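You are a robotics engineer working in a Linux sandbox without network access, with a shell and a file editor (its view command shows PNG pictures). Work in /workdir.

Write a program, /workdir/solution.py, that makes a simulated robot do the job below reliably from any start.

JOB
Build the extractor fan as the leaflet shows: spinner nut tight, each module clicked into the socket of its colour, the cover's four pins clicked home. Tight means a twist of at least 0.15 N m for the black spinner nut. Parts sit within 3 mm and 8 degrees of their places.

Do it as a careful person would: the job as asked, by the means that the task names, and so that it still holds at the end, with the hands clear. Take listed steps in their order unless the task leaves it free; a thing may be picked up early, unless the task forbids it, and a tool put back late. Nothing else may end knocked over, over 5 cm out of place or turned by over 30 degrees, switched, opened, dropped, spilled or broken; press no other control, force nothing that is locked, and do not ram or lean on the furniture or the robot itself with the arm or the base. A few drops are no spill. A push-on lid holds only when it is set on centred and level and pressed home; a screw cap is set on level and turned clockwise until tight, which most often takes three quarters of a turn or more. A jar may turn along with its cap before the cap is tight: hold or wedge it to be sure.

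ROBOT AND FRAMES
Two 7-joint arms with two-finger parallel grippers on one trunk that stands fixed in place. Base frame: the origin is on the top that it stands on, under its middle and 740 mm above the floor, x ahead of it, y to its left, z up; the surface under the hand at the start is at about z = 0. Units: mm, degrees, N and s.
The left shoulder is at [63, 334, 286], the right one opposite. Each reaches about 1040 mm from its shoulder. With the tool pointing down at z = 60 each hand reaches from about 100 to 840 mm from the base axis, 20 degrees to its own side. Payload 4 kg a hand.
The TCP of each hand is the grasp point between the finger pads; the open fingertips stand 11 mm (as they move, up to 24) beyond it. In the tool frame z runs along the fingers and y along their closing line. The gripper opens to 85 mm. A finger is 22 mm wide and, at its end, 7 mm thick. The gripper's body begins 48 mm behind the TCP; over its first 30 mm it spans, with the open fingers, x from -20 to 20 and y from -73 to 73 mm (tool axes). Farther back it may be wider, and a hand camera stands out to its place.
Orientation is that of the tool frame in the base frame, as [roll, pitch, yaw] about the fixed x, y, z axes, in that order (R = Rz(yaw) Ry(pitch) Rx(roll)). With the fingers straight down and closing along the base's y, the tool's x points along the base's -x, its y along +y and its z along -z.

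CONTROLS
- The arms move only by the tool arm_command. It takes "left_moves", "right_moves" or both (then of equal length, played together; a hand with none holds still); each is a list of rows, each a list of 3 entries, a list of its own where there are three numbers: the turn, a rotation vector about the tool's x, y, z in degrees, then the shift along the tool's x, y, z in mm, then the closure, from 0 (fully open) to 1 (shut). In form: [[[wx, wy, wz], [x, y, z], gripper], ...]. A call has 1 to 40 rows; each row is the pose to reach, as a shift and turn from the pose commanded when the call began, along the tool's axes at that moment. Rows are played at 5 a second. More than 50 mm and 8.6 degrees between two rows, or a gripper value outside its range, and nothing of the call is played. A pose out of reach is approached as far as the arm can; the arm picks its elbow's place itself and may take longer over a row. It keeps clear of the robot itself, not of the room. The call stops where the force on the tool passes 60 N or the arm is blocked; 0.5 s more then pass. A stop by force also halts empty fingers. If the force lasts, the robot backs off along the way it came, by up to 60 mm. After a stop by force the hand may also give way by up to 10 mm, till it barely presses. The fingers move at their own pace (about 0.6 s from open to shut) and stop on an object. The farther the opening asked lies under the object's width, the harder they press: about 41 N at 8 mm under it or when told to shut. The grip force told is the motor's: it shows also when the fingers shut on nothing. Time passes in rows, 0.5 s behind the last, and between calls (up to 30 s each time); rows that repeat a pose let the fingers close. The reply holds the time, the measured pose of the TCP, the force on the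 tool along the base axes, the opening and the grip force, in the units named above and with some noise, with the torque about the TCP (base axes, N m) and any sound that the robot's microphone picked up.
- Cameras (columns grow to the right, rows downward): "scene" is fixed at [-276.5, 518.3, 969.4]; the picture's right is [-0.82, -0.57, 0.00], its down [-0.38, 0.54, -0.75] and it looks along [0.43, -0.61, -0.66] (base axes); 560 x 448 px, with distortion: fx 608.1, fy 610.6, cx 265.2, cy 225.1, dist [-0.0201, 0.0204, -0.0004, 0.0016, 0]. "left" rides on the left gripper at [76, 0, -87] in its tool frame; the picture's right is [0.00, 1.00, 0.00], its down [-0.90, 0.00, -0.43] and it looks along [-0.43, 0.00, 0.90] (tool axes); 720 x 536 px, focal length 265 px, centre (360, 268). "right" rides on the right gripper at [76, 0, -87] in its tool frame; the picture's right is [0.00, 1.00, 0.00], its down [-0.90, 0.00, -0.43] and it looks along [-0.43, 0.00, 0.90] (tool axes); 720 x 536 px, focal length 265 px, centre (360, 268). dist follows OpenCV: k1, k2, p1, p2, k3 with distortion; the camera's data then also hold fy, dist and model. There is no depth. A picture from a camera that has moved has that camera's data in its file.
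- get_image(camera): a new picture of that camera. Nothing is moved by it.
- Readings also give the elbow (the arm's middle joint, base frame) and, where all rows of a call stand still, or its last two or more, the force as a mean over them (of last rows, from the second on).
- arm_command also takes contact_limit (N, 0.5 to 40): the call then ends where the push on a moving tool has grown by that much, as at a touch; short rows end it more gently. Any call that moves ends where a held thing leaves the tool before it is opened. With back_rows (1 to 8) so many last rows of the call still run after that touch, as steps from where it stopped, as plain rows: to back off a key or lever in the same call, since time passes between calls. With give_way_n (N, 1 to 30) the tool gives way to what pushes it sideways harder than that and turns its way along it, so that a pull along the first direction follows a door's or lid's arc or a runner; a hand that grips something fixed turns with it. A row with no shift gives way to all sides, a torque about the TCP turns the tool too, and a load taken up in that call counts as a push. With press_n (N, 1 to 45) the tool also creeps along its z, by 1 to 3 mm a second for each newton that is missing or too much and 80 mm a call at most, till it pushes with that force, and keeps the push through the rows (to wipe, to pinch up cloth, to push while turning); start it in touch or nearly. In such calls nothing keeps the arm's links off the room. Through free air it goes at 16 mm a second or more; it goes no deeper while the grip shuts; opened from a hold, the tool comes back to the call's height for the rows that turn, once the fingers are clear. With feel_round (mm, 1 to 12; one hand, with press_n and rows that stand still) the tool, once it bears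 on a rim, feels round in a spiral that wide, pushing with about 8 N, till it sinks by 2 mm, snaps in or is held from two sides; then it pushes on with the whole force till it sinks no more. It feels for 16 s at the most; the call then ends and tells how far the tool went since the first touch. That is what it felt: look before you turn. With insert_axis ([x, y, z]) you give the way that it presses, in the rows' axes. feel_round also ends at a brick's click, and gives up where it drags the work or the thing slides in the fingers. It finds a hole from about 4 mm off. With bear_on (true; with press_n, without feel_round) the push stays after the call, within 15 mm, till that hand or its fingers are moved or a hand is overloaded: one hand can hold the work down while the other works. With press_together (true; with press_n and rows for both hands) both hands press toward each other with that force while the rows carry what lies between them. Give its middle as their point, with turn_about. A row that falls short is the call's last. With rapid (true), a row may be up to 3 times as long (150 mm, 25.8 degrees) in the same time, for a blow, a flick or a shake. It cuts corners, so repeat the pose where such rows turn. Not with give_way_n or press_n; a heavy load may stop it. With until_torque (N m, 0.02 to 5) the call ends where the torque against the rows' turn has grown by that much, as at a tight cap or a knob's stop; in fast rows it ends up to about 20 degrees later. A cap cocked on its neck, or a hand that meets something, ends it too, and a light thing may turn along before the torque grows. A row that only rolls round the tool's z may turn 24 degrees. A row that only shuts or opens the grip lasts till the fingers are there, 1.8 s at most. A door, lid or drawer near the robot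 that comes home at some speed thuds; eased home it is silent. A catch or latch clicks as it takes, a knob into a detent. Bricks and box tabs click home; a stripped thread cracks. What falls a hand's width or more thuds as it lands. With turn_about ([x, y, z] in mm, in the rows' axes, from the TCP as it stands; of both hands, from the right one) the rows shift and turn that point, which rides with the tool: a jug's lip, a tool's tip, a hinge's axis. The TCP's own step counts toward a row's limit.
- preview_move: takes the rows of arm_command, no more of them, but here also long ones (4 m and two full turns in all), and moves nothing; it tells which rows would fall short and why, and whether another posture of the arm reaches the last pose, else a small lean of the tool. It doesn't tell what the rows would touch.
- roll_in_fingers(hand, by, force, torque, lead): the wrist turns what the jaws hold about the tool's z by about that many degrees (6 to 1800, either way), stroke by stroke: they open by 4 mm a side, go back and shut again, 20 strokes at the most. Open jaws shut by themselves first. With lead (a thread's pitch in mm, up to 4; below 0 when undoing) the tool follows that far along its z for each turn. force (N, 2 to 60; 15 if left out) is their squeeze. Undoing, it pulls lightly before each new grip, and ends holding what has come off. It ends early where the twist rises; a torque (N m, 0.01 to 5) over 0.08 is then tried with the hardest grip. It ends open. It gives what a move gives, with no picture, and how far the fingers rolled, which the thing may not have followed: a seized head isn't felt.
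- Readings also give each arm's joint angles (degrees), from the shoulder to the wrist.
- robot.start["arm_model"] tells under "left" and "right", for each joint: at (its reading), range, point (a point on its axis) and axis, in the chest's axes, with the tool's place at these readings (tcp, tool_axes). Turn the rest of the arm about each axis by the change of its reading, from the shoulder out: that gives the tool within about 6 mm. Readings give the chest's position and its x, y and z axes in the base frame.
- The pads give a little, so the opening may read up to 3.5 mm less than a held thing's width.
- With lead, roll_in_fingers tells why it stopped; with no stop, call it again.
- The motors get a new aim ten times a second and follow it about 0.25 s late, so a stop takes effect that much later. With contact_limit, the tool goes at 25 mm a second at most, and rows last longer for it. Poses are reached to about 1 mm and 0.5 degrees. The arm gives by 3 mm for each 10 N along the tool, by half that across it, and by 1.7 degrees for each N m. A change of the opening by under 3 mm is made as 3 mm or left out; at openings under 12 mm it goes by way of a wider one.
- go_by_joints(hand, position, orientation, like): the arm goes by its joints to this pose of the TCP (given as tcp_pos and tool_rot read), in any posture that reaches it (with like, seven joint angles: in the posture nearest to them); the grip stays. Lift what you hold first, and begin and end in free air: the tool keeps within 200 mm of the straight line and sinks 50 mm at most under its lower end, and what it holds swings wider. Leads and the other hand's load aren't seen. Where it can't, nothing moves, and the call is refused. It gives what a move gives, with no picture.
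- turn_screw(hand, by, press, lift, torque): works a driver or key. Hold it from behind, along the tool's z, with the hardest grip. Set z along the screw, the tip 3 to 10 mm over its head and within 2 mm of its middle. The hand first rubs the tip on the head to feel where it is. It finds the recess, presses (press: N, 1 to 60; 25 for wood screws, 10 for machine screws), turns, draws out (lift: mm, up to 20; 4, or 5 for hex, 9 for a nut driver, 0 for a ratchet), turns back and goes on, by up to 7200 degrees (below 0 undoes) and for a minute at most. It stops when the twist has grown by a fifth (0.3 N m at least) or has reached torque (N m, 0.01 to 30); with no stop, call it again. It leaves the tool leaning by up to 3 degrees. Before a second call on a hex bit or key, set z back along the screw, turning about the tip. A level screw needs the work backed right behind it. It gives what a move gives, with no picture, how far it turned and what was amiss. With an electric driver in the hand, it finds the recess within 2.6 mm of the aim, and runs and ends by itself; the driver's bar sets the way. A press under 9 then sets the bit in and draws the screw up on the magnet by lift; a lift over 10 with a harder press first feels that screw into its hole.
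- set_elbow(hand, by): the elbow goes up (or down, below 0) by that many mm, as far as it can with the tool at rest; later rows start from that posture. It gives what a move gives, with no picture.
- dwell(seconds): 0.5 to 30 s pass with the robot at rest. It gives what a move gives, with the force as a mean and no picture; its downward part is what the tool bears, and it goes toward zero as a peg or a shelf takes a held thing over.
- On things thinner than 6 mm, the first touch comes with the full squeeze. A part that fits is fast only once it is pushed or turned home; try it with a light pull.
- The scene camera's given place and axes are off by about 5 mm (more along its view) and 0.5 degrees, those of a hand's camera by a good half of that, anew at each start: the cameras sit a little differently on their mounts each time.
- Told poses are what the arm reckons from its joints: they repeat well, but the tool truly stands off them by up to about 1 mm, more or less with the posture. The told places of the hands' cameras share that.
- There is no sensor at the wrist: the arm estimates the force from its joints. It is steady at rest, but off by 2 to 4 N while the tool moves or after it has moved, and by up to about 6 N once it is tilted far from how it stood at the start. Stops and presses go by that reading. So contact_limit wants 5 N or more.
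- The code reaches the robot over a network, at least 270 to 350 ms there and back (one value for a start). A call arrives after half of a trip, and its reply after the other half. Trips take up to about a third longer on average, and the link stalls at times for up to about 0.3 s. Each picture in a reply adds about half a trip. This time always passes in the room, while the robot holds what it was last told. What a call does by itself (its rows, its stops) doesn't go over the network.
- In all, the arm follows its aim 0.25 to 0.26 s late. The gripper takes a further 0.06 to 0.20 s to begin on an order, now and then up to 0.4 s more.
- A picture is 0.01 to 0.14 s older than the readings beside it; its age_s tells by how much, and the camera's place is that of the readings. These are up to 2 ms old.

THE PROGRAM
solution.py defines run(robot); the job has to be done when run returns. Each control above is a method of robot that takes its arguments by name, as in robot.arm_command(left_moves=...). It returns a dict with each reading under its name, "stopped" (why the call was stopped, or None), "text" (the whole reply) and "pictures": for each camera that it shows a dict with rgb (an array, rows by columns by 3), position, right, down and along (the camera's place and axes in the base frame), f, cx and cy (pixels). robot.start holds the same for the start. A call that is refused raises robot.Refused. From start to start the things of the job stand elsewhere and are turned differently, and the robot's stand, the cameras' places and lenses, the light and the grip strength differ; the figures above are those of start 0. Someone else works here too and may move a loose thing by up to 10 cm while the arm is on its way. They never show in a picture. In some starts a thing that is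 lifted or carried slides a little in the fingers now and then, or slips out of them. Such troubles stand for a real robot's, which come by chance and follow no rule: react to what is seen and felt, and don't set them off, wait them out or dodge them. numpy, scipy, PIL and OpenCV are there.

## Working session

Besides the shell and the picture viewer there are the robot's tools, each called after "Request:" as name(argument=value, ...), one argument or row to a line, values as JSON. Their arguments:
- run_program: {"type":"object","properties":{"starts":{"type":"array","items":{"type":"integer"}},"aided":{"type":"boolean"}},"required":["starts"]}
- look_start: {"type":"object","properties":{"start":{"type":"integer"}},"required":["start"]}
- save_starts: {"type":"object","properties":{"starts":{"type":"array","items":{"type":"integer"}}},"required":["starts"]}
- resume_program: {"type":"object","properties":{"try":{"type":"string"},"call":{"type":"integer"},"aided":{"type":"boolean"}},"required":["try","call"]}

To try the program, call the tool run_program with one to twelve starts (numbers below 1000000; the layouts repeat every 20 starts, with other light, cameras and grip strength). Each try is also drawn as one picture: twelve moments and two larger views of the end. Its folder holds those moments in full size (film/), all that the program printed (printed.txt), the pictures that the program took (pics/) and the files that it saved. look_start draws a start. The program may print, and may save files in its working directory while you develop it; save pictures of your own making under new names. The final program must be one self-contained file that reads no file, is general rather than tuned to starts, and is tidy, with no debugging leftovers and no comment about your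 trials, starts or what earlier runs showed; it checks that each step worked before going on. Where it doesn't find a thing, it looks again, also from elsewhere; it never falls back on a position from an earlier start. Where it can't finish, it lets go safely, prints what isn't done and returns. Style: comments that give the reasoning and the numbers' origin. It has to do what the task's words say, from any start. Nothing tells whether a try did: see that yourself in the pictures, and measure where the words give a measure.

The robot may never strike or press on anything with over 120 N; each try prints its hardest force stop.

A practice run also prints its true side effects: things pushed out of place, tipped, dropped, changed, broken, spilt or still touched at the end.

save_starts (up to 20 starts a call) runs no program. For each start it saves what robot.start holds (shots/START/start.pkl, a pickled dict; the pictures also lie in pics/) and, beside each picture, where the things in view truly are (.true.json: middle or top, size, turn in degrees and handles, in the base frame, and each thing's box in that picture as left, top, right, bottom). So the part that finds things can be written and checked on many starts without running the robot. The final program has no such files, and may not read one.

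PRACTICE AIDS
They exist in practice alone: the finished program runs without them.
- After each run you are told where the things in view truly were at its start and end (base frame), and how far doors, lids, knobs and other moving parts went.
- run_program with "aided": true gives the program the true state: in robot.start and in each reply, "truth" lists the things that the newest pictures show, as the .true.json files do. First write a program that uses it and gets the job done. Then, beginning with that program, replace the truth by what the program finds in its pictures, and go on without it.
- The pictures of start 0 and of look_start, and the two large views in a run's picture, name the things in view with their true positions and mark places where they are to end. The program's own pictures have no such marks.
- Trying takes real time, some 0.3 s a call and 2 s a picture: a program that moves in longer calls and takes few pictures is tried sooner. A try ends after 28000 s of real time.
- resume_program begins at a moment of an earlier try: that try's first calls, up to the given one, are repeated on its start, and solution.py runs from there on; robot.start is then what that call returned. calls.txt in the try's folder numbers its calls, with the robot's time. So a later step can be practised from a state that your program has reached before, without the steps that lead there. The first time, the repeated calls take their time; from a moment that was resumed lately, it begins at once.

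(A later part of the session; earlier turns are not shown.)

```bash
cd /workdir; wc -l src/*; cat dev/build.sh; cat src/1_geometry.py src/2_kit.py
```

```text
  141 src/1_geometry.py
  109 src/2_kit.py
  299 src/3_seeing.py
  213 src/4_hand.py
  686 src/5_job.py
 1448 total
#!/bin/bash
# build.sh [clean | RUNDIR CALL]
cd /workdir; cat src/[1-9]_*.py > dev/sol.py; cp dev/sol.py solution.py
if [ "$1" != clean ]; then cat dev/hook.py >> solution.py
 if [ -n "$2" ]; then echo "_RESUME=('$1',$2)" >> solution.py; else echo "_RESUME=None" >> solution.py; fi; fi
python -c "import solution" && wc -l solution.py
"""Builds the extractor fan: motor, impeller, nut, four modules, cover, four pins.

Every part is found by its colour, measured by fitting its outline to the hand cameras' pictures,
measured again in the fingers just over its place, and set in by touch. Lengths are in mm, angles
in degrees; a pose is a 4 x 4 matrix in the base frame unless said otherwise.
"""
from contextlib import suppress
from dataclasses import dataclass, replace
from itertools import product

import cv2
import numpy as np
from numpy.linalg import inv, norm
from scipy.spatial import ConvexHull
from scipy.spatial.transform import Rotation


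class Setback(Exception):
    """A step didn't work out; it may be tried again."""


# ------------------------------------------------------------------------------------- geometry

def frame(shift=(0, 0, 0), turn=(0, 0, 0)):
    """The pose of a shift and a rotation vector."""
    pose = np.eye(4)
    pose[:3, :3] = Rotation.from_rotvec(np.array(turn, float), degrees=True).as_matrix()
    pose[:3, 3] = shift
    return pose


def turn_of(pose):
    return Rotation.from_matrix(pose[:3, :3]).as_rotvec(degrees=True)


def apply(pose, points):
    return np.asarray(points, float) @ pose[:3, :3].T + pose[:3, 3]


def spun(pose, angle):
    """The pose turned about its own z."""
    return pose @ frame(turn=(0, 0, angle))


def raised(pose, height):
    return frame((0, 0, height)) @ pose


def bearing(vector):
    return np.degrees(np.arctan2(vector[1], vector[0]))


def yaw_of(pose):
    """The turn about the vertical, read off the y axis, which stays level when a tool leans."""
    return bearing(pose[:3, 1]) - 90


def tilt_of(pose):
    return np.degrees(np.arccos(np.clip(pose[2, 2], -1, 1)))


def wrap(angle, period=360):
    return (angle + period / 2) % period - period / 2


def near(pose, other, distance, angle):
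    between = inv(pose) @ other
    return norm(between[:3, 3]) < distance and norm(turn_of(between)) < angle


def ramp(value, low, high):
    return np.clip((value - low) / (high - low), 0, 1)


def box(length, width, bottom, top, bevel=0.0):
    return np.array([(i * (length / 2 - a), j * (width / 2 - b), z)
                     for i, j in product((-1, 1), repeat=2)
                     for a, b, c in ((0, bevel, bevel), (bevel, 0, bevel), (bevel, bevel, 0))
                     for z in (bottom + c, top - c)])


def lathe(profile, at=(0, 0), sides=24):
    """The corners of a round body, from (radius, height) pairs."""
    return np.array([(at[0] + r * np.cos(a), at[1] + r * np.sin(a), z) for r, z in profile
                     for a in np.arange(sides) * 2 * np.pi / sides])


def disc(radius, height, at=(0, 0)):
    """A thin disc, to stand for a hole or for the sheen on a flat top."""
    return lathe([(radius, height), (radius, height + 0.05)], at)


class Shape:
    """A body made of convex pieces, each given as (stuff, corners)."""

    def __init__(self, pieces):
        self.stuff = np.array([stuff for stuff, _ in pieces])
        self.corners = np.vstack([corners for _, corners in pieces])
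        planes, edges, owner, self.first = [], [], [], []
        for piece, (_, corners) in enumerate(pieces):
            hull = ConvexHull(corners)
            self.first.append(sum(map(len, planes)))
            planes.append(np.unique(hull.equations.round(5), axis=0))
            for face, side in product(range(len(hull.simplices)), range(3)):
                other = hull.neighbors[face, side]
                normals = hull.equations[[face, other], :3]
                if face < other and norm(normals[0] - normals[1]) > 1e-4:
                    edges.append([*corners[np.delete(hull.simplices[face], side)], *normals])
                    owner.append(piece)
        self.planes, self.edges, self.owner = np.vstack(planes), np.array(edges), np.array(owner)

    def gap(self, points):
        """How near the nearest of the points comes (a lower bound; below 0 inside)."""
        beyond = points @ self.planes[:, :3].T + self.planes[:, 3]
        return np.maximum.reduceat(beyond, self.first, axis=1).min()

    def cast(self, eye, points):
        """For the rays from eye to points: the share of the way to the first hit, and its stuff."""
        rate = (points - eye) @ self.planes[:, :3].T
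        rate[abs(rate) < 1e-9] = 1e-9
        way = -(self.planes[:, :3] @ eye + self.planes[:, 3]) / rate
        enter = np.maximum.reduceat(np.where(rate < 0, way, 0), self.first, axis=1)
        leave = np.minimum.reduceat(np.where(rate > 0, way, np.inf), self.first, axis=1)
        enter[enter >= leave] = np.inf
        return enter.min(1), self.stuff[enter.argmin(1)]

    def outline(self, eye, spacing):
        """Points on the pieces' silhouettes, spacing radians apart, with outward normals and stuff."""
        a, b, one, other = self.edges.transpose(1, 0, 2)
        rim = (((eye - a) * one).sum(1) > 0) != (((eye - a) * other).sum(1) > 0)
        a, b, away, owner = a[rim], b[rim], (one + other)[rim], self.owner[rim]
        out = np.cross(b - a, a - eye)
        size = np.maximum(norm(out, axis=1), 1e-9)
        out *= (np.sign((out * away).sum(1)) / size)[:, None]
        span = size / ((a - eye) ** 2).sum(1)
        stops = np.arange(spacing / 2, span.sum() - 1e-9, spacing)
        edge = np.searchsorted(span.cumsum(), stops)
        share = (span.cumsum()[edge] - stops) / span[edge]
        return a[edge] + share[:, None] * (b - a)[edge], out[edge], self.stuff[owner[edge]]


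# -------------------------------------------------------------------------------------- the kit
# The sizes were measured on the parts from several camera views. The housing's frame lies in the
# middle of its plate's top; a part's frame lies in the middle of its foot.

SOCKETS = {'red': (-58, -56), 'green': (58, -56), 'orange': (-58, 56), 'blue': (58, 56)}
POSTS = [(66, 0), (0, 66), (-66, 0), (0, -66)]
PLATE_HEIGHT = 44       # of the plate's top over the work board, on its two blocks
SOCKET_HEIGHT = 7.4
POST_HEIGHT = 36
COVER_TOP = 42
BUILT_HEIGHT = 61       # nothing stands higher over the plate than a pin that is not yet pressed
THREAD_PITCH = 1.25


def housing_shape():
    ring = lathe([(1, 0)], sides=16)
    duct, edge = 46 * ring, 80 * ring / abs(ring).max(1, keepdims=True)
    pieces = [('plain', np.array([rim[j] + (0, 0, z) for rim in (duct, edge) for j in (k - 1, k)
                                  for z in (-3, 0)])) for k in range(16)]       # the plate
    pieces += [('plain', box(43, 43, -43, -26))]                                # the motor's seat
    pieces += [('plain', box(124, 26, -PLATE_HEIGHT, -3) + (0, y, 0)) for y in (-67, 67)]
    wall = [(23.7, 29.6, 0), (23.7, 29.6, SOCKET_HEIGHT), (20.6, 26.6, SOCKET_HEIGHT),
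            (19, 25, 6.6), (19, 25, 0)]
    signs = [(1, 1), (-1, 1), (-1, -1), (1, -1), (1, 1)]
    for (colour, (x, y)), side in product(SOCKETS.items(), range(4)):
        pieces.append((colour, np.array([(x + i * length / 2, y + j * width / 2, z)
                                         for length, width, z in wall for i, j in signs[side:side + 2]])))
    pieces += [('plain', lathe([(7.5, 0), (7.5, POST_HEIGHT)], post, 12)) for post in POSTS]
    return Shape(pieces)


def impeller_shape():
    rim = [(14, 7), (36.8, 13.7), (38.8, 13.4), (40.3, 11.7), (43.1, 0.5)]
    blade = apply(frame((0, 0, 5.9), (17.5, 0, 0)),
                  [(r, side * half, z) for r, half in rim for side in (-1, 1) for z in (-0.8, 0.8)])
    return Shape([('teal', lathe([(16, 0), (16, 23)])), ('hole', disc(4.25, 23))]
                 + [('teal', apply(frame(turn=(0, 0, 30 + 60 * k)), blade)) for k in range(6)])


HOUSING = housing_shape()
IMPELLER = impeller_shape()
MOTOR = Shape([('black', box(36, 36, 0, 20, 0.3)), ('orange', lathe([(16.3, 20), (16.3, 29)])),
               ('steel', lathe([(10.1, 29), (10.1, 33)])),
               ('steel', lathe([(4, 33), (4, 64.5), (3, 65.5)], sides=12))])
NUT = Shape([('black', lathe([(13, 0), (13, 11.5), (9, 16)])), ('sheen', disc(9, 16))])
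COVER = Shape([('white', box(167.2, 167.2, 0, COVER_TOP)), ('plain', lathe([(17, COVER_TOP), (17, 57)]))]
              + [('hole', disc(4, COVER_TOP, post)) for post in POSTS])
PIN = Shape([('grey', lathe([(9, 18), (9, 26.2), (7.3, 28)])),
             ('grey', lathe([(1.8, 0), (3, 3), (3, 18)], sides=12))])
RACK = Shape([('plain', box(175, 26, 0, 19.7))])
PIN_IN_RACK = Shape([('grey', lathe([(9, 18), (9, 26.2), (7.3, 28)])), ('plain', lathe([(14, 0), (14, 18)]))])


@dataclass(eq=False)
class Part:
    name: str
    shape: Shape
    patches: list       # what it is searched by, as (colour, radius, height); its own colour first
    period: float       # it looks the same after this turn; 0 if round
    grip: float         # the fingertips' height over its foot when it is held from above
    waist: float        # where they cross its axis when it is held aslant, having fallen over
    widths: tuple       # its width there: one if round, else along its y and its x
    home: tuple         # its place in the housing's frame
    entry: float        # so far over its place it meets what guides it
    loose: float = 0    # so far over its place it stops until it is screwed or pressed home
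    pose: np.ndarray = None     # where it was last seen
    upset: bool = False         # it has been handled, so it needn't stand on the board any more
    clicked: bool = False
    seat: np.ndarray = None     # once it is fitted: its pose in the housing's frame

    @property
    def colour(self):
        return self.patches[0][0]

    @property
    def height(self):
        return self.shape.corners[:, 2].max()

    @property
    def middle(self):
        return 0, 0, self.patches[0][2]

    @property
    def round(self):
        """Whether it is round where it is held."""
        return len(self.widths) == 1

    @property
    def fallen(self):
        return tilt_of(self.pose) > 25

    def goes_in(self, held):
        """Whether it can be set in as it is held. A pin can't be stood up first, so it goes in aslant."""
        return not self.fallen or (self.shape is PIN and abs(lean_against(held)) < 60)


def kit():
    """The parts in the leaflet's order."""
    parts = [Part('motor', MOTOR, [('orange', 20, 26), ('steel', 10, 33)], 90, 36.5, 50, (8,), (0, 0, -40), 14),
             Part('impeller', IMPELLER, [('teal', 34, 10)], 60, 14, 18, (32,), (0, 0, -7), 33),
             Part('nut', NUT, [('black', 13, 10), ('steel', 13, 10)], 0, 2.6, 7, (26,), (0, 0, 16), 10, 7)]
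    parts += [Part(f'{colour} module', Shape([(colour, box(18, 24, 0, 26, 0.6))]), [(colour, 14, 15)],
                   180, 12, 15, (24, 18), (*at, 0), SOCKET_HEIGHT, 6.3) for colour, at in SOCKETS.items()]
    parts += [Part('cover', COVER, [('white', 83, COVER_TOP)], 180, 44.5, 52, (34,), (0, 0, -3), 39)]
    parts += [Part(f'pin {number}', PIN, [('grey', 9, 24)], 0, 19.5, 21, (18,), (*post, 23), 16, 10)
              for number, post in enumerate(POSTS, 1)]
    return parts
```

```bash
cd /workdir; cat src/3_seeing.py
```

```text
# --------------------------------------------------------------------------------------- seeing
# Colours are compared as logarithms of red, green and blue, so that brightness drops out.

# Directions of the strong colours in the plane (log red/green, log green/blue).
HUES = {'red': (1, 0), 'brown': (0.92, 0.39), 'orange': (0.72, 0.69), 'green': (-0.64, 0.77),
        'teal': (-1, 0), 'blue': (-0.47, -0.88)}

# For each stuff, mixes of the log colours; at its outline at least one of them falls outward,
# whether the brown board, wood, white plastic or the impeller lies behind.
CUES = {'red': [(1, -1, 0)], 'orange': [(1, 0, -1)], 'green': [(-0.5, 1, -0.5)], 'blue': [(-1, 0, 1)],
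        'teal': [(-1, 1, 0)], 'white': [(0.4, 0.4, 0.5)], 'steel': [(-1, 0, 1)],
        'black': [(-1.5, 0, 0.5), (-1, 0, 1), (0.7, -1, 0)], 'grey': [(-1.2, -0.3, 0.6), (-1, 0, 1)],
        'hole': [(-0.7, -0.7, -0.7)], 'sheen': [(0.7, 0.7, 0.7)]}

# Pictures are searched as plan views of the table in front of the robot, in cells of 2 mm.
CELL, PLAN_CORNER, PLAN_SIZE = 2.0, np.array([60.0, -800.0]), (330, 700)
FINGER_ROW = 292        # the fingers fill a hand camera's picture from this row down


def to_cell(xy):
    return (np.asarray(xy)[..., :2] - PLAN_CORNER) / CELL


def plan_value(plan, xy):
    column, row = np.clip(to_cell(xy), 0, np.subtract(PLAN_SIZE, 1)).astype(int)
    return plan[..., row, column]


def to_place(cell):
    return np.asarray(cell) * CELL + PLAN_CORNER


PLAN_PLACES = to_place(np.stack(np.meshgrid(*map(np.arange, PLAN_SIZE)), -1))


def blur(plan, sigma):
    return cv2.GaussianBlur(np.float32(plan), (0, 0), sigma / CELL)


def peaks(plan, least, count):
    """The places of a plan's highest local peaks."""
    plan = np.float32(plan)
    rows, columns = np.nonzero((plan >= cv2.dilate(plan, np.ones((9, 9)))) & (plan > least))
    return [to_place((columns[k], rows[k])) for k in np.argsort(-plan[rows, columns])[:count]]


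class View:
    """A hand camera's picture. hides lists what rides in front of it, as (shape, pose)."""

    def __init__(self, picture, mount, hides):
        self.rgb = np.asarray(picture['rgb'], np.float32)
        self.focal = picture['f']
        self.centre = np.array([picture['cx'], picture['cy']]) - 0.5
        told = frame(picture['position'])
        told[:3, :3] = Rotation.from_matrix(
            np.transpose([picture['right'], picture['down'], picture['along']])).as_matrix()
        self.pose, self.hides = told @ mount, hides
        self.tint = np.zeros(3, np.float32)

    def pixels(self, points):
        seen = apply(inv(self.pose), points)
        return self.focal * seen[..., :2] / np.maximum(seen[..., 2:], 1e-3) + self.centre

    def sample(self, pixels):
        pixels = np.float32(pixels)
        return cv2.remap(self.rgb, pixels[..., 0], pixels[..., 1], cv2.INTER_LINEAR,
                         borderMode=cv2.BORDER_REPLICATE)

    def logs(self, rgb):
        return np.log(rgb + 12) - self.tint     # the 12 keeps the grain in black parts small

    def plan(self, level):
        """The log colours on a level plane, and which of its cells the picture shows."""
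        pixels = self.pixels(np.dstack([PLAN_PLACES, np.full(PLAN_SIZE[::-1], level)]))
        shown = ((pixels > 0) & (pixels < (self.rgb.shape[1] - 1, FINGER_ROW))).all(-1)
        return self.logs(self.sample(np.clip(pixels, -1, 1e4))), shown

    def visible_outline(self, shape, pose, others):
        """The shape's outline as far as it shows: points, outward normals, stuff, and its share."""
        eye = apply(inv(pose), self.pose[:3, 3])
        points, out, stuff = shape.outline(eye, 2 / self.focal)
        out = out * norm(points - eye, axis=1, keepdims=True) / self.focal    # one pixel long
        keep = np.isin(stuff, list(CUES)) & (shape.cast(eye, points - 0.6 * out)[1] == stuff)
        for beyond in (0.3, 1.5):
            way, behind = shape.cast(eye, points + beyond * out)
            keep &= np.isinf(way) | ((way > 0.97) & (behind != stuff))
        whole = max(keep.sum(), 1)
        points, out, stuff = apply(pose, points[keep]), out[keep] @ pose[:3, :3].T, stuff[keep]
        pixels = self.pixels(points)
        keep = ((pixels > 4) & (pixels < np.subtract(self.rgb.shape[1::-1], 5))).all(1)
        for (other, where), side in product([*others, *self.hides], (-2, 2)):
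            back = inv(where)
            way, behind = other.cast(apply(back, self.pose[:3, 3]), apply(back, points + side * out))
            keep &= np.isinf(way) | ((way > 0.99) & (behind != stuff) & (behind != 'hole'))
        return points[keep], out[keep], stuff[keep], keep.sum() / whole

    def shows_colour(self, shape, pose, others, colour):
        """Whether a shape has its own colour just inside its outline."""
        points, out, stuff, _ = self.visible_outline(shape, pose, others)
        inside = (points - 2 * out)[stuff == colour]
        return len(inside) > 0 and np.median(likeness(self.logs(self.sample(self.pixels(inside)[None])), colour)) > 0.14

    def edges(self, points, out, stuff, reach):
        """Searches across an outline, reach pixels each way, for the edge in the picture.

        Gives the edge's offset in pixels, whether it is a clear one, and how the outline moves
        across itself in pixels for each mm that its point moves.
        """
        pixels = self.pixels(points)
        ray = points - self.pose[:3, 3]
        along = self.pixels(points + 0.01 * np.cross(ray, out)) - pixels
        along /= norm(along, axis=1, keepdims=True)
        across = along[:, ::-1] * (1, -1)
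        across *= np.sign(((self.pixels(points + out) - pixels) * across).sum(1, keepdims=True))
        steps = np.arange(-reach - 2, reach + 2.01, 0.5)
        line = pixels[:, None] + steps[:, None] * across[:, None]
        profile = sum(self.sample(line + k * along[:, None]) for k in (-1, 0, 1)) / 3
        cue = np.einsum('psc,pkc->psk', self.logs(profile), [(CUES[name] * 3)[:3] for name in stuff])
        fall = (cue[:, 2:-6] - cue[:, 6:-2]).max(2)
        best = (fall * (1 - 0.4 * (steps[4:-4] / reach) ** 2)).argmax(1)
        each = np.arange(len(points))
        # A blurred edge lies where the two colours beside it mix half and half.
        window = profile[each[:, None], best[:, None] + np.arange(9)]
        window -= window[:, -2:].mean(1, keepdims=True)
        step = window[:, :2].mean(1)
        inside = np.einsum('psc,pc->ps', window, step) / np.maximum((step ** 2).sum(1), 1)[:, None]
        offset = steps[best + 4] + 0.5 * (np.clip(inside, 0, 1).sum(1) - 4.5)
        slope = np.column_stack([across * self.focal, -(across * (pixels - self.centre)).sum(1)])
        slope = slope @ self.pose[:3, :3].T / (ray @ self.pose[:3, 2])[:, None]
        return offset, fall[each, best] > 0.08, slope


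def likeness(logs, colour):
    """How strongly log colours lean toward a named colour; 0 for other colours."""
    warm, yellow = logs[..., 0] - logs[..., 1], logs[..., 1] - logs[..., 2]
    if colour not in HUES:      # black and grey have less colour than the board, which has 0.22
        return np.maximum(0.3 - np.hypot(warm, yellow), 0)
    a, b = HUES[colour]
    return np.maximum(a * warm + b * yellow - 1.2 * abs(a * yellow - b * warm), 0)


@dataclass
class Match:
    pose: np.ndarray
    support: float      # the share of the visible outline that lies on edges, in the worst view
    overall: float      # the same over all views
    shown: float        # the share of the outline that is visible, in the best view
    mount: np.ndarray   # the correction to the camera's mount, if one was asked for


def fit(shape, pose, views, leeway, reaches=(6, 4, 2.5, 2), others=(), axes=None, mount=0):
    """Moves a shape until its outline lies on the pictures' edges (robust Gauss-Newton).

    leeway is how far the pose may be off: three shifts and three turns, along axes (a pose; else
    the shape's own). mount is the same for the camera's mount. others may hide the shape.
    """
    def levers(points, slope, about):
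        turning = np.radians(np.cross(points - about[:3, 3], slope))
        return np.hstack([slope @ about[:3, :3], turning @ about[:3, :3]])

    # The 13th unknown is the third of a pixel by which blur and glare swell or shrink an outline.
    stiffness = np.maximum(np.r_[leeway, np.ones(6) * mount, 0.3], 1e-4) ** -2.0
    pivot = np.eye(4) if axes is None else inv(pose) @ axes
    moved, correction = np.zeros(13), np.eye(4)
    for reach in reaches:
        found, shown = [], 0
        for number, view in enumerate(views):
            points, out, stuff, share = view.visible_outline(shape, pose, others)
            if len(points) >= 10:
                offsets, clear, slope = view.edges(points, out, stuff, reach)
                ones = np.ones(len(points))
                rows = np.c_[levers(points, slope, pose @ pivot), -levers(points, slope, view.pose), ones]
                # Neighbouring points err alike, so a view counts as 80 points at the most.
                found.append((rows, offsets, clear * min(1, 80 / len(points)), stuff, number * ones))
                shown = max(shown, share)
        if not found:
            return Match(pose, 0, 0, 0, correction)
        rows, offsets, trust, stuff, source = map(np.concatenate, zip(*found))
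        step = np.zeros(13)
        for scale in np.geomspace(reach / 2, 0.4, 8):
            weighted = rows.T * (trust / (1 + ((offsets - rows @ step) / scale) ** 2))
            step = np.linalg.solve(weighted @ rows + np.diag(stiffness), weighted @ offsets - stiffness * moved)
        moved[:12] += step[:12]
        pose = pose @ pivot @ frame(step[:3], step[3:6]) @ inv(pivot)
        shift = frame(step[6:9], step[9:12])
        correction = correction @ shift
        for view in views:
            view.pose = view.pose @ shift
    agrees = (trust > 0) & (abs(offsets - rows @ step) < 1)
    counts = agrees | (stuff != 'sheen')    # a sheen depends on the light and may be missing
    support = min(agrees[source == k].sum() / max(counts[source == k].sum(), 1) for k in set(source))
    return Match(pose, support, agrees.sum() / max(counts.sum(), 1), shown, correction)


def spot_pattern(marks, least, level):
    """The pose at which each of several plans answers at its own offset; marks are (plan, offset)."""
    pose = None
    for yaw in range(0, 360, 4):
        score = np.inf
        for plan, at in marks:
            x, y, _ = apply(frame(turn=(0, 0, yaw)), (*at, 0)) / CELL
            score = np.minimum(score, np.roll(plan, (-round(y), -round(x)), (0, 1)))
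        if score.max() > least:
            least, pose = score.max(), frame((*peaks(score, 0, 1)[0], level), (0, 0, yaw))
    return pose


def spot_housing(view, level):
    """A rough pose of the housing, from its four coloured sockets."""
    logs, shown = view.plan(level + SOCKET_HEIGHT / 2)
    marks = []
    for colour, at in SOCKETS.items():
        # The top-hat keeps the sockets' thin walls and drops wide patches such as the board.
        walls = cv2.morphologyEx(blur(likeness(logs, colour), 1.5), cv2.MORPH_TOPHAT, np.ones((7, 7)))
        marks.append((blur(walls * shown, 9), at))
    return spot_pattern(marks, 0.004, level)


def spot_cover(view, level):
    """A rough pose of the cover, from its four holes; the louvres run along its y."""
    logs, shown = view.plan(level + COVER_TOP)
    bright = blur(logs.mean(2), 1)
    ring = cv2.circle(np.zeros((9, 9), np.uint8), (4, 4), 4, 1)
    spots = blur(cv2.dilate((cv2.erode(bright, ring) - bright) * shown, np.ones((3, 3))), 2)
    pose = spot_pattern([(spots, at) for at in POSTS], 0.1, level)
    if pose is None:
        return None
    lines = np.array([[(x, y, COVER_TOP) for x in range(-40, 41)] for y in (-30, 30)])
    return max((pose, spun(pose, 90)),
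               key=lambda way: view.sample(view.pixels(apply(way, lines))).std(1).sum())


def spot_board(views, level):
    """Places all over the brown work board."""
    brown = 0
    for view in views:
        logs, shown = view.plan(level)
        brown = np.maximum(brown, blur(likeness(logs, 'brown') * shown, 4))
    _, labels, sizes, _ = cv2.connectedComponentsWithStats(np.uint8(brown > 0.08))
    if len(sizes) < 2:
        raise Setback('the board was not found')
    return PLAN_PLACES[labels == 1 + sizes[1:, cv2.CC_STAT_AREA].argmax()]


def patches_in(view, colour, radius, level):
    """A plan of a level that is high where a view shows a patch of a colour and radius."""
    logs, shown = view.plan(level)
    if colour in ('grey', 'steel'):     # cooler than the wood, board or coil around it
        like = 2 * (logs[..., 2] - logs[..., 0])
    elif colour == 'dark':
        like = -2 * logs.mean(2)
    else:   # The board has a likeness of 0.1 to several colours; with the cap, glare hardly matters.
        like = ramp(likeness(logs, colour), 0.12, 0.3)
    sigma = 0.7 * radius
    (yy, xy), (_, xx) = map(np.gradient, np.gradient(blur(like * shown, sigma) / (blur(shown, sigma) + 1e-3)))
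    # The lesser curvature is high on a patch, but not along an edge or a line.
    curvature = (-(xx + yy) / 2 - np.hypot((xx - yy) / 2, xy)) * (sigma / CELL) ** 2
    return blur(curvature.clip(0) * shown, radius / 2)


def spot_part(view, part, level, region):
    """Rough poses at which the part may stand on a level, within a region of the plan."""
    if part.shape is COVER:
        return [pose for pose in [spot_cover(view, level)] if pose is not None]
    turns = np.arange(0, part.period, 30 if part.period > 60 else 20) if part.period else [0]
    return [frame((*at, level), (0, 0, yaw)) for colour, radius, height in part.patches
            for at in peaks(patches_in(view, colour, radius, level + height) * region, 0.02, 10) for yaw in turns]


def spot_fallen(views, part, levels, region):
    """Rough poses at which a part may lie, any way up, where two views at least show a patch like it."""
    colour, radius, height = part.patches[0]
    spots = []
    for cue in [colour] + ['dark'] * (colour not in HUES):      # on grey or white, it has no other
        answers = np.array([np.sort([patches_in(view, cue, radius, level) for view in views], axis=0)[-2]
                            for level in levels])
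        spots += [(*at, levels[plan_value(answers, at).argmax()])
                  for at in peaks(answers.max(0) * region, 0.02, 10)]
    rests = [(yaw, slant, 0) for slant in (0, 180) for yaw in np.arange(0, part.period or 1, 30)]
    if part.height > radius:
        rests += product(range(0, 360, 30), [90], (0, 90)[:len(part.widths)])
    return [frame(at, (0, 0, yaw)) @ spun(frame(turn=(0, slant, 0)), spin) @ frame((0, 0, -height))
            for at in spots for yaw, slant, spin in rests]


def lettering(views, part, pose):
    """1 if the face that is taken for a module's top bears the white lettering, -1 if it is blank, else 0."""
    face = apply(pose, [[(x, y, part.height) for y in range(-8, 9)] for x in (-6, -1.5, 0, 1.5, 6)])
    verdict = 0
    for view in views:
        sight = view.pose[:3, 3] - face[2, 8]
        facing = sight @ pose[:3, 2] / norm(sight)
        weakest = view.logs(view.sample(view.pixels(face))).min(2)
        # The white lifts the weakest colour along the face's middle by 0.2 or more.
        if facing > 0.25 and weakest[1:4].mean() - weakest[[0, 4]].mean(1).max() > 0.12:
            return 1
        if facing > 0.4:
            verdict = -1
    return verdict
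```

```bash
cd /workdir; cat src/4_hand.py
```

```text
# ---------------------------------------------------------------------------------------- hands

CAMERA = np.array([76, 0, -87])     # in the tool's frame
# Points on the underside of the camera, round the gripper's body and round the wrist.
BODY = np.array([*product((65, 100), (-45, 0, 45), [-70]),
                 *product((-50, 45), (-45, 0, 45), (-100, -140, -200, -310))])
WRIST = 309.5                       # from the TCP back to the wrist's centre (from arm_model)
REACH = (260, 715)                  # from shoulder to wrist, with the elbow 4 degrees off its stops


def tip_length(width):
    """How far the fingertips stand beyond the TCP: they swing on links 57 mm long."""
    return np.sqrt(57.15 ** 2 - (width / 2 - 6.5) ** 2) - 33.4


def tool_pose(at, yaw, lean=0):
    """Fingers down, the camera opposite to the yaw's bearing; a lean lowers the camera."""
    return frame(at, (0, 0, yaw)) @ frame(turn=(0, 180 - lean, 0))


def finger_corners(width):
    """The convex pieces of both fingers in the tool's frame: pad, back, inner and outer link."""
    face, tip = width / 2, tip_length(width)
    pieces = [[(11, face, tip), (11, face + 8, tip), (11, face, tip - 38), (11, face + 8, tip - 38)],
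              [(8, face + 8, tip - 6), (8, face + 14, tip - 10), (15, face + 8, -48), (15, face + 31, -40)],
              [(20, face, tip - 40), (20, face + 16, tip - 40), (20, 0, -55), (20, 30, -55)],
              [(14, face + 8, tip - 52), (14, face + 26, tip - 47), (14, 50, -88), (14, 73, -78)]]
    return [np.array([(i * x, side * y, z) for x, y, z in piece for i in (-1, 1)])
            for piece in pieces for side in (-1, 1)]


def hand_points(width):
    """Points all over the fingers, and on the rest of the hand, in the tool's frame."""
    return np.vstack([BODY] + [(piece[:, None] + piece)[np.triu_indices(8)] / 2 for piece in finger_corners(width)])


def lean_against(held):
    """The tool's lean when what it holds is upright."""
    return np.degrees(np.arctan2(-held[0, 2], -held[2, 2]))


def grips(part):
    """The ways to hold a part across its axis with the closing line level: (cost, tool pose, width)."""
    first = bearing(part.pose[2]) if part.round and part.fallen else 0
    leans = (-50, -45, -35, 0, 35, 40) if part.fallen else (0, 10, 20, -10, 30, -20)
    for lean, turn in product(leans, range(0, 360, 15 if part.round else 90)):
        side, width = spun(part.pose, first + turn), part.widths[turn // 90 % len(part.widths)]
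        against = wrap(lean + np.degrees(np.arctan2(-side[2, 0], side[2, 2])))
        if abs(side[2, 1]) > 0.45:
            continue
        # A leaning finger dips with one corner; the part then sits 4 mm nearer to that corner.
        height = part.waist if part.fallen else part.grip + 7 * abs(np.sin(np.radians(against)))
        pose = side @ frame((0, 0, height), (0, 180 - against, 0)) @ frame((-4 * np.sign(lean), 0, -tip_length(width)))
        yield abs(against) / 3 + 30 * abs(side[2, 1]), pose, width


class Hand:
    """One arm with its gripper and camera."""

    def __init__(self, robot, side):
        self.robot, self.side = robot, side
        model = robot.start['arm_model'][side]
        self.shoulder = np.add(robot.start['chest position'], (*model['point'][0][:2], 0))
        self.outward = np.sign(self.shoulder[1])
        # +1 if the last joint's reading grows with the tool's yaw
        self.sense = -np.sign(np.dot(model['axis'][6], model['tool_axes'][2]))
        self.mount, self.tint = np.eye(4), None
        self.closure = 0.0
        self.load = self.held = None    # the part in the fingers, and its pose in the tool's frame
        self.heard = ''
        self.balked = []                # poses that the arm failed to reach
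        self.read(robot.start)

    def call(self, control, **arguments):
        try:
            return getattr(self.robot, control)(**arguments)
        except self.robot.Refused as refusal:
            raise Setback(f'{control} was refused: {refusal}') from None

    def read(self, reply, aim=None):
        """Takes in a reply; aim is the pose that the call commanded, where that is known."""
        self.pose = frame(reply[f'{self.side}_tcp_pos'])
        self.pose[:3, :3] = Rotation.from_euler('xyz', reply[f'{self.side}_tool_rot'],
                                                degrees=True).as_matrix()
        # Rows count from the commanded pose, which isn't told. The true one scatters round it by
        # 0.3 mm and stays behind it under a push; a stop brings the two together again.
        miss = np.eye(4) if aim is None else inv(self.pose) @ aim
        keep = 0.7 if norm(miss[:3, 3]) < 1.5 else 0 if reply['stopped'] else 1
        self.aim = self.pose @ frame(keep * miss[:3, 3], keep * turn_of(miss))
        self.width = reply[f'{self.side}_grip_width']
        self.joints = reply[f'{self.side}_joint angles']
        self.heard += reply.get('heard') or ''
        stopped = reply['stopped'] or ''
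        if self.load and ('left the tool' in stopped or self.width < min(self.load.widths) - 5):
            lost, self.load = self.load, None
            # It is looked for under the hand, standing as it stood before.
            lost.pose = frame((*(self.pose @ self.held - lost.pose)[:2, 3], 0)) @ lost.pose
            raise Setback(f'the {lost.name} slipped out of the fingers')
        return stopped

    def bearing(self, point):
        return bearing(point[:2] - self.shoulder[:2])

    def rest(self, y):
        """An easy pose high over the table."""
        at = np.array([390, y, 280])
        return tool_pose(at, self.bearing(at) + 180)

    def strain(self, pose):
        """How awkward a pose is for this arm; infinite if it can't take it."""
        wrist = apply(pose, (0, 0, -WRIST))
        # The last joint is at its middle with the camera turned away from the shoulder.
        twist = abs(wrap(yaw_of(pose) - self.bearing(wrist) - 180))
        reach, from_other_arm = norm(wrist - self.shoulder), norm(wrist[:2] - self.shoulder[:2] * (1, -1))
        by_trunk = wrist[0] < self.shoulder[0] + 40
        if twist > 135 or by_trunk or from_other_arm < 150 or not REACH[0] < reach < REACH[1]:
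            return np.inf
        # Folded up, stretched out or near the other arm, it swings its elbow far to move.
        awkward = (2 * (1 - ramp(reach, REACH[0], REACH[0] + 70)) + 8 * ramp(reach, REACH[1] - 50, REACH[1])
                   + 3 * (1 - ramp(from_other_arm, 150, 200)))
        failures = sum(near(pose, other, 60, angle) for other in self.balked for angle in (35, 181))
        return (twist / 90) ** 2 + awkward + 3 * failures

    def play(self, poses, **options):
        """Plays poses as rows, 20 a call so that none turns by half a circle. Tells why it stopped."""
        for first in range(0, len(poses), 20):
            batch = poses[first:first + 20]
            steps = [inv(self.aim) @ pose for pose in batch]
            rows = [[turn_of(step).tolist(), step[:3, 3].tolist(), self.closure] for step in steps]
            reply = self.call('arm_command', **{f'{self.side}_moves': rows}, **options)
            stopped = self.read(reply, None if 'press_n' in options else batch[-1])
            if stopped:
                return stopped
            if not options and not near(self.pose, self.aim, 1.5, 1.5):
                self.aim = self.pose    # nothing pushes, so it stands where it is commanded to
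                if not near(self.pose, batch[-1], 8, 5):
                    return 'it fell short'
        return ''

    def move(self, *goals, pace=40):
        """Goes through free air to the goals in straight lines, pace mm a row."""
        poses, here, joint = [], self.aim, self.joints[6]
        for goal in goals:
            # Turn the way round that keeps the last joint within its range.
            swing = wrap(self.bearing(goal[:3, 3]) - self.bearing(here[:3, 3]))
            turn = min(wrap(yaw_of(goal) - yaw_of(here)) + np.array([0, -360, 360]),
                       key=lambda angle: abs(joint + self.sense * (angle - swing)))
            joint += self.sense * (turn - swing)
            rest = turn_of(inv(here) @ frame(turn=(0, 0, -turn)) @ goal)
            shift = goal[:3, 3] - here[:3, 3]
            count = int(max(norm(shift) / pace, (abs(turn) + norm(rest)) / 8)) + 1
            for share in np.arange(1, count + 1) / count:
                poses.append(frame(turn=(0, 0, share * turn)) @ here @ frame(turn=share * rest))
                poses[-1][:3, 3] = here[:3, 3] + share * shift
            here = goal
        stopped = self.play(poses + [here])
        if stopped:
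            self.balked.append(here)
            raise Setback(f'the {self.side} hand did not arrive: {stopped}')

    def raise_elbow(self):
        """Left alone, the elbow drifts sideways from move to move until the shoulder meets its stops."""
        self.read(self.call('set_elbow', hand=self.side, by=200), self.aim)

    def unwind(self):
        """Goes by the joints into the plain posture for its pose, with the elbow up."""
        like = [-self.outward * self.bearing(self.pose[:3, 3]), 20, 0, 90, 0, 70, 0]
        angles = Rotation.from_matrix(self.pose[:3, :3]).as_euler('xyz', degrees=True)
        self.read(self.call('go_by_joints', hand=self.side, position=self.pose[:3, 3].tolist(),
                            orientation=angles.tolist(), like=like))

    def rise(self, height, pace=10):
        self.move(raised(self.aim, height), pace=pace)

    def lower(self, depth, force, pace=2):
        """Goes straight down by depth, or until it bears on something with up to force."""
        count = min(int(abs(depth) / pace) + 1, 20)
        stopped = self.play([raised(self.aim, -depth * (k + 1) / count) for k in range(count)],
                            contact_limit=force)
        if self.pose[2, 3] - self.aim[2, 3] > 1.5:  # ease off, or it would spring down as the fingers open
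            self.play([self.pose])
        return stopped

    def open_to(self, width):
        self.load = None
        self.closure = float(np.clip(1 - width / 85, 0, 1))
        self.play([self.aim] * 2)

    def roll(self, by, **options):
        """Screws what lies between the jaws, which end open. Tells whether its twist stopped that."""
        self.load, stopped = None, ''
        while by >= 6 and not stopped:      # a call lasts a minute at the most
            reply = self.call('roll_in_fingers', hand=self.side, by=by, force=15, lead=THREAD_PITCH,
                              **options)
            stopped = self.read(reply)
            by -= max(reply.get('fingers rolled', 0), 30)
        self.closure = 1 - self.width / 85
        return 'twist' in stopped

    def look(self):
        fingers = Shape([('plain', corners) for corners in finger_corners(self.width)])
        view = View(self.call('get_image', camera=self.side)['pictures'][self.side], self.mount,
                    [(fingers, self.pose)])
        if self.tint is None:
            # The first picture is a wide one; its brighter parts are the grey table and white things.
            logs = view.logs(view.rgb[:FINGER_ROW].reshape(-1, 3))
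            logs = logs[logs.max(1) < np.log(260)]
            bright = logs[logs.mean(1) > np.median(logs.mean(1))]
            self.tint = np.median(bright - bright.mean(1, keepdims=True), axis=0)
        view.tint = self.tint
        return view
```

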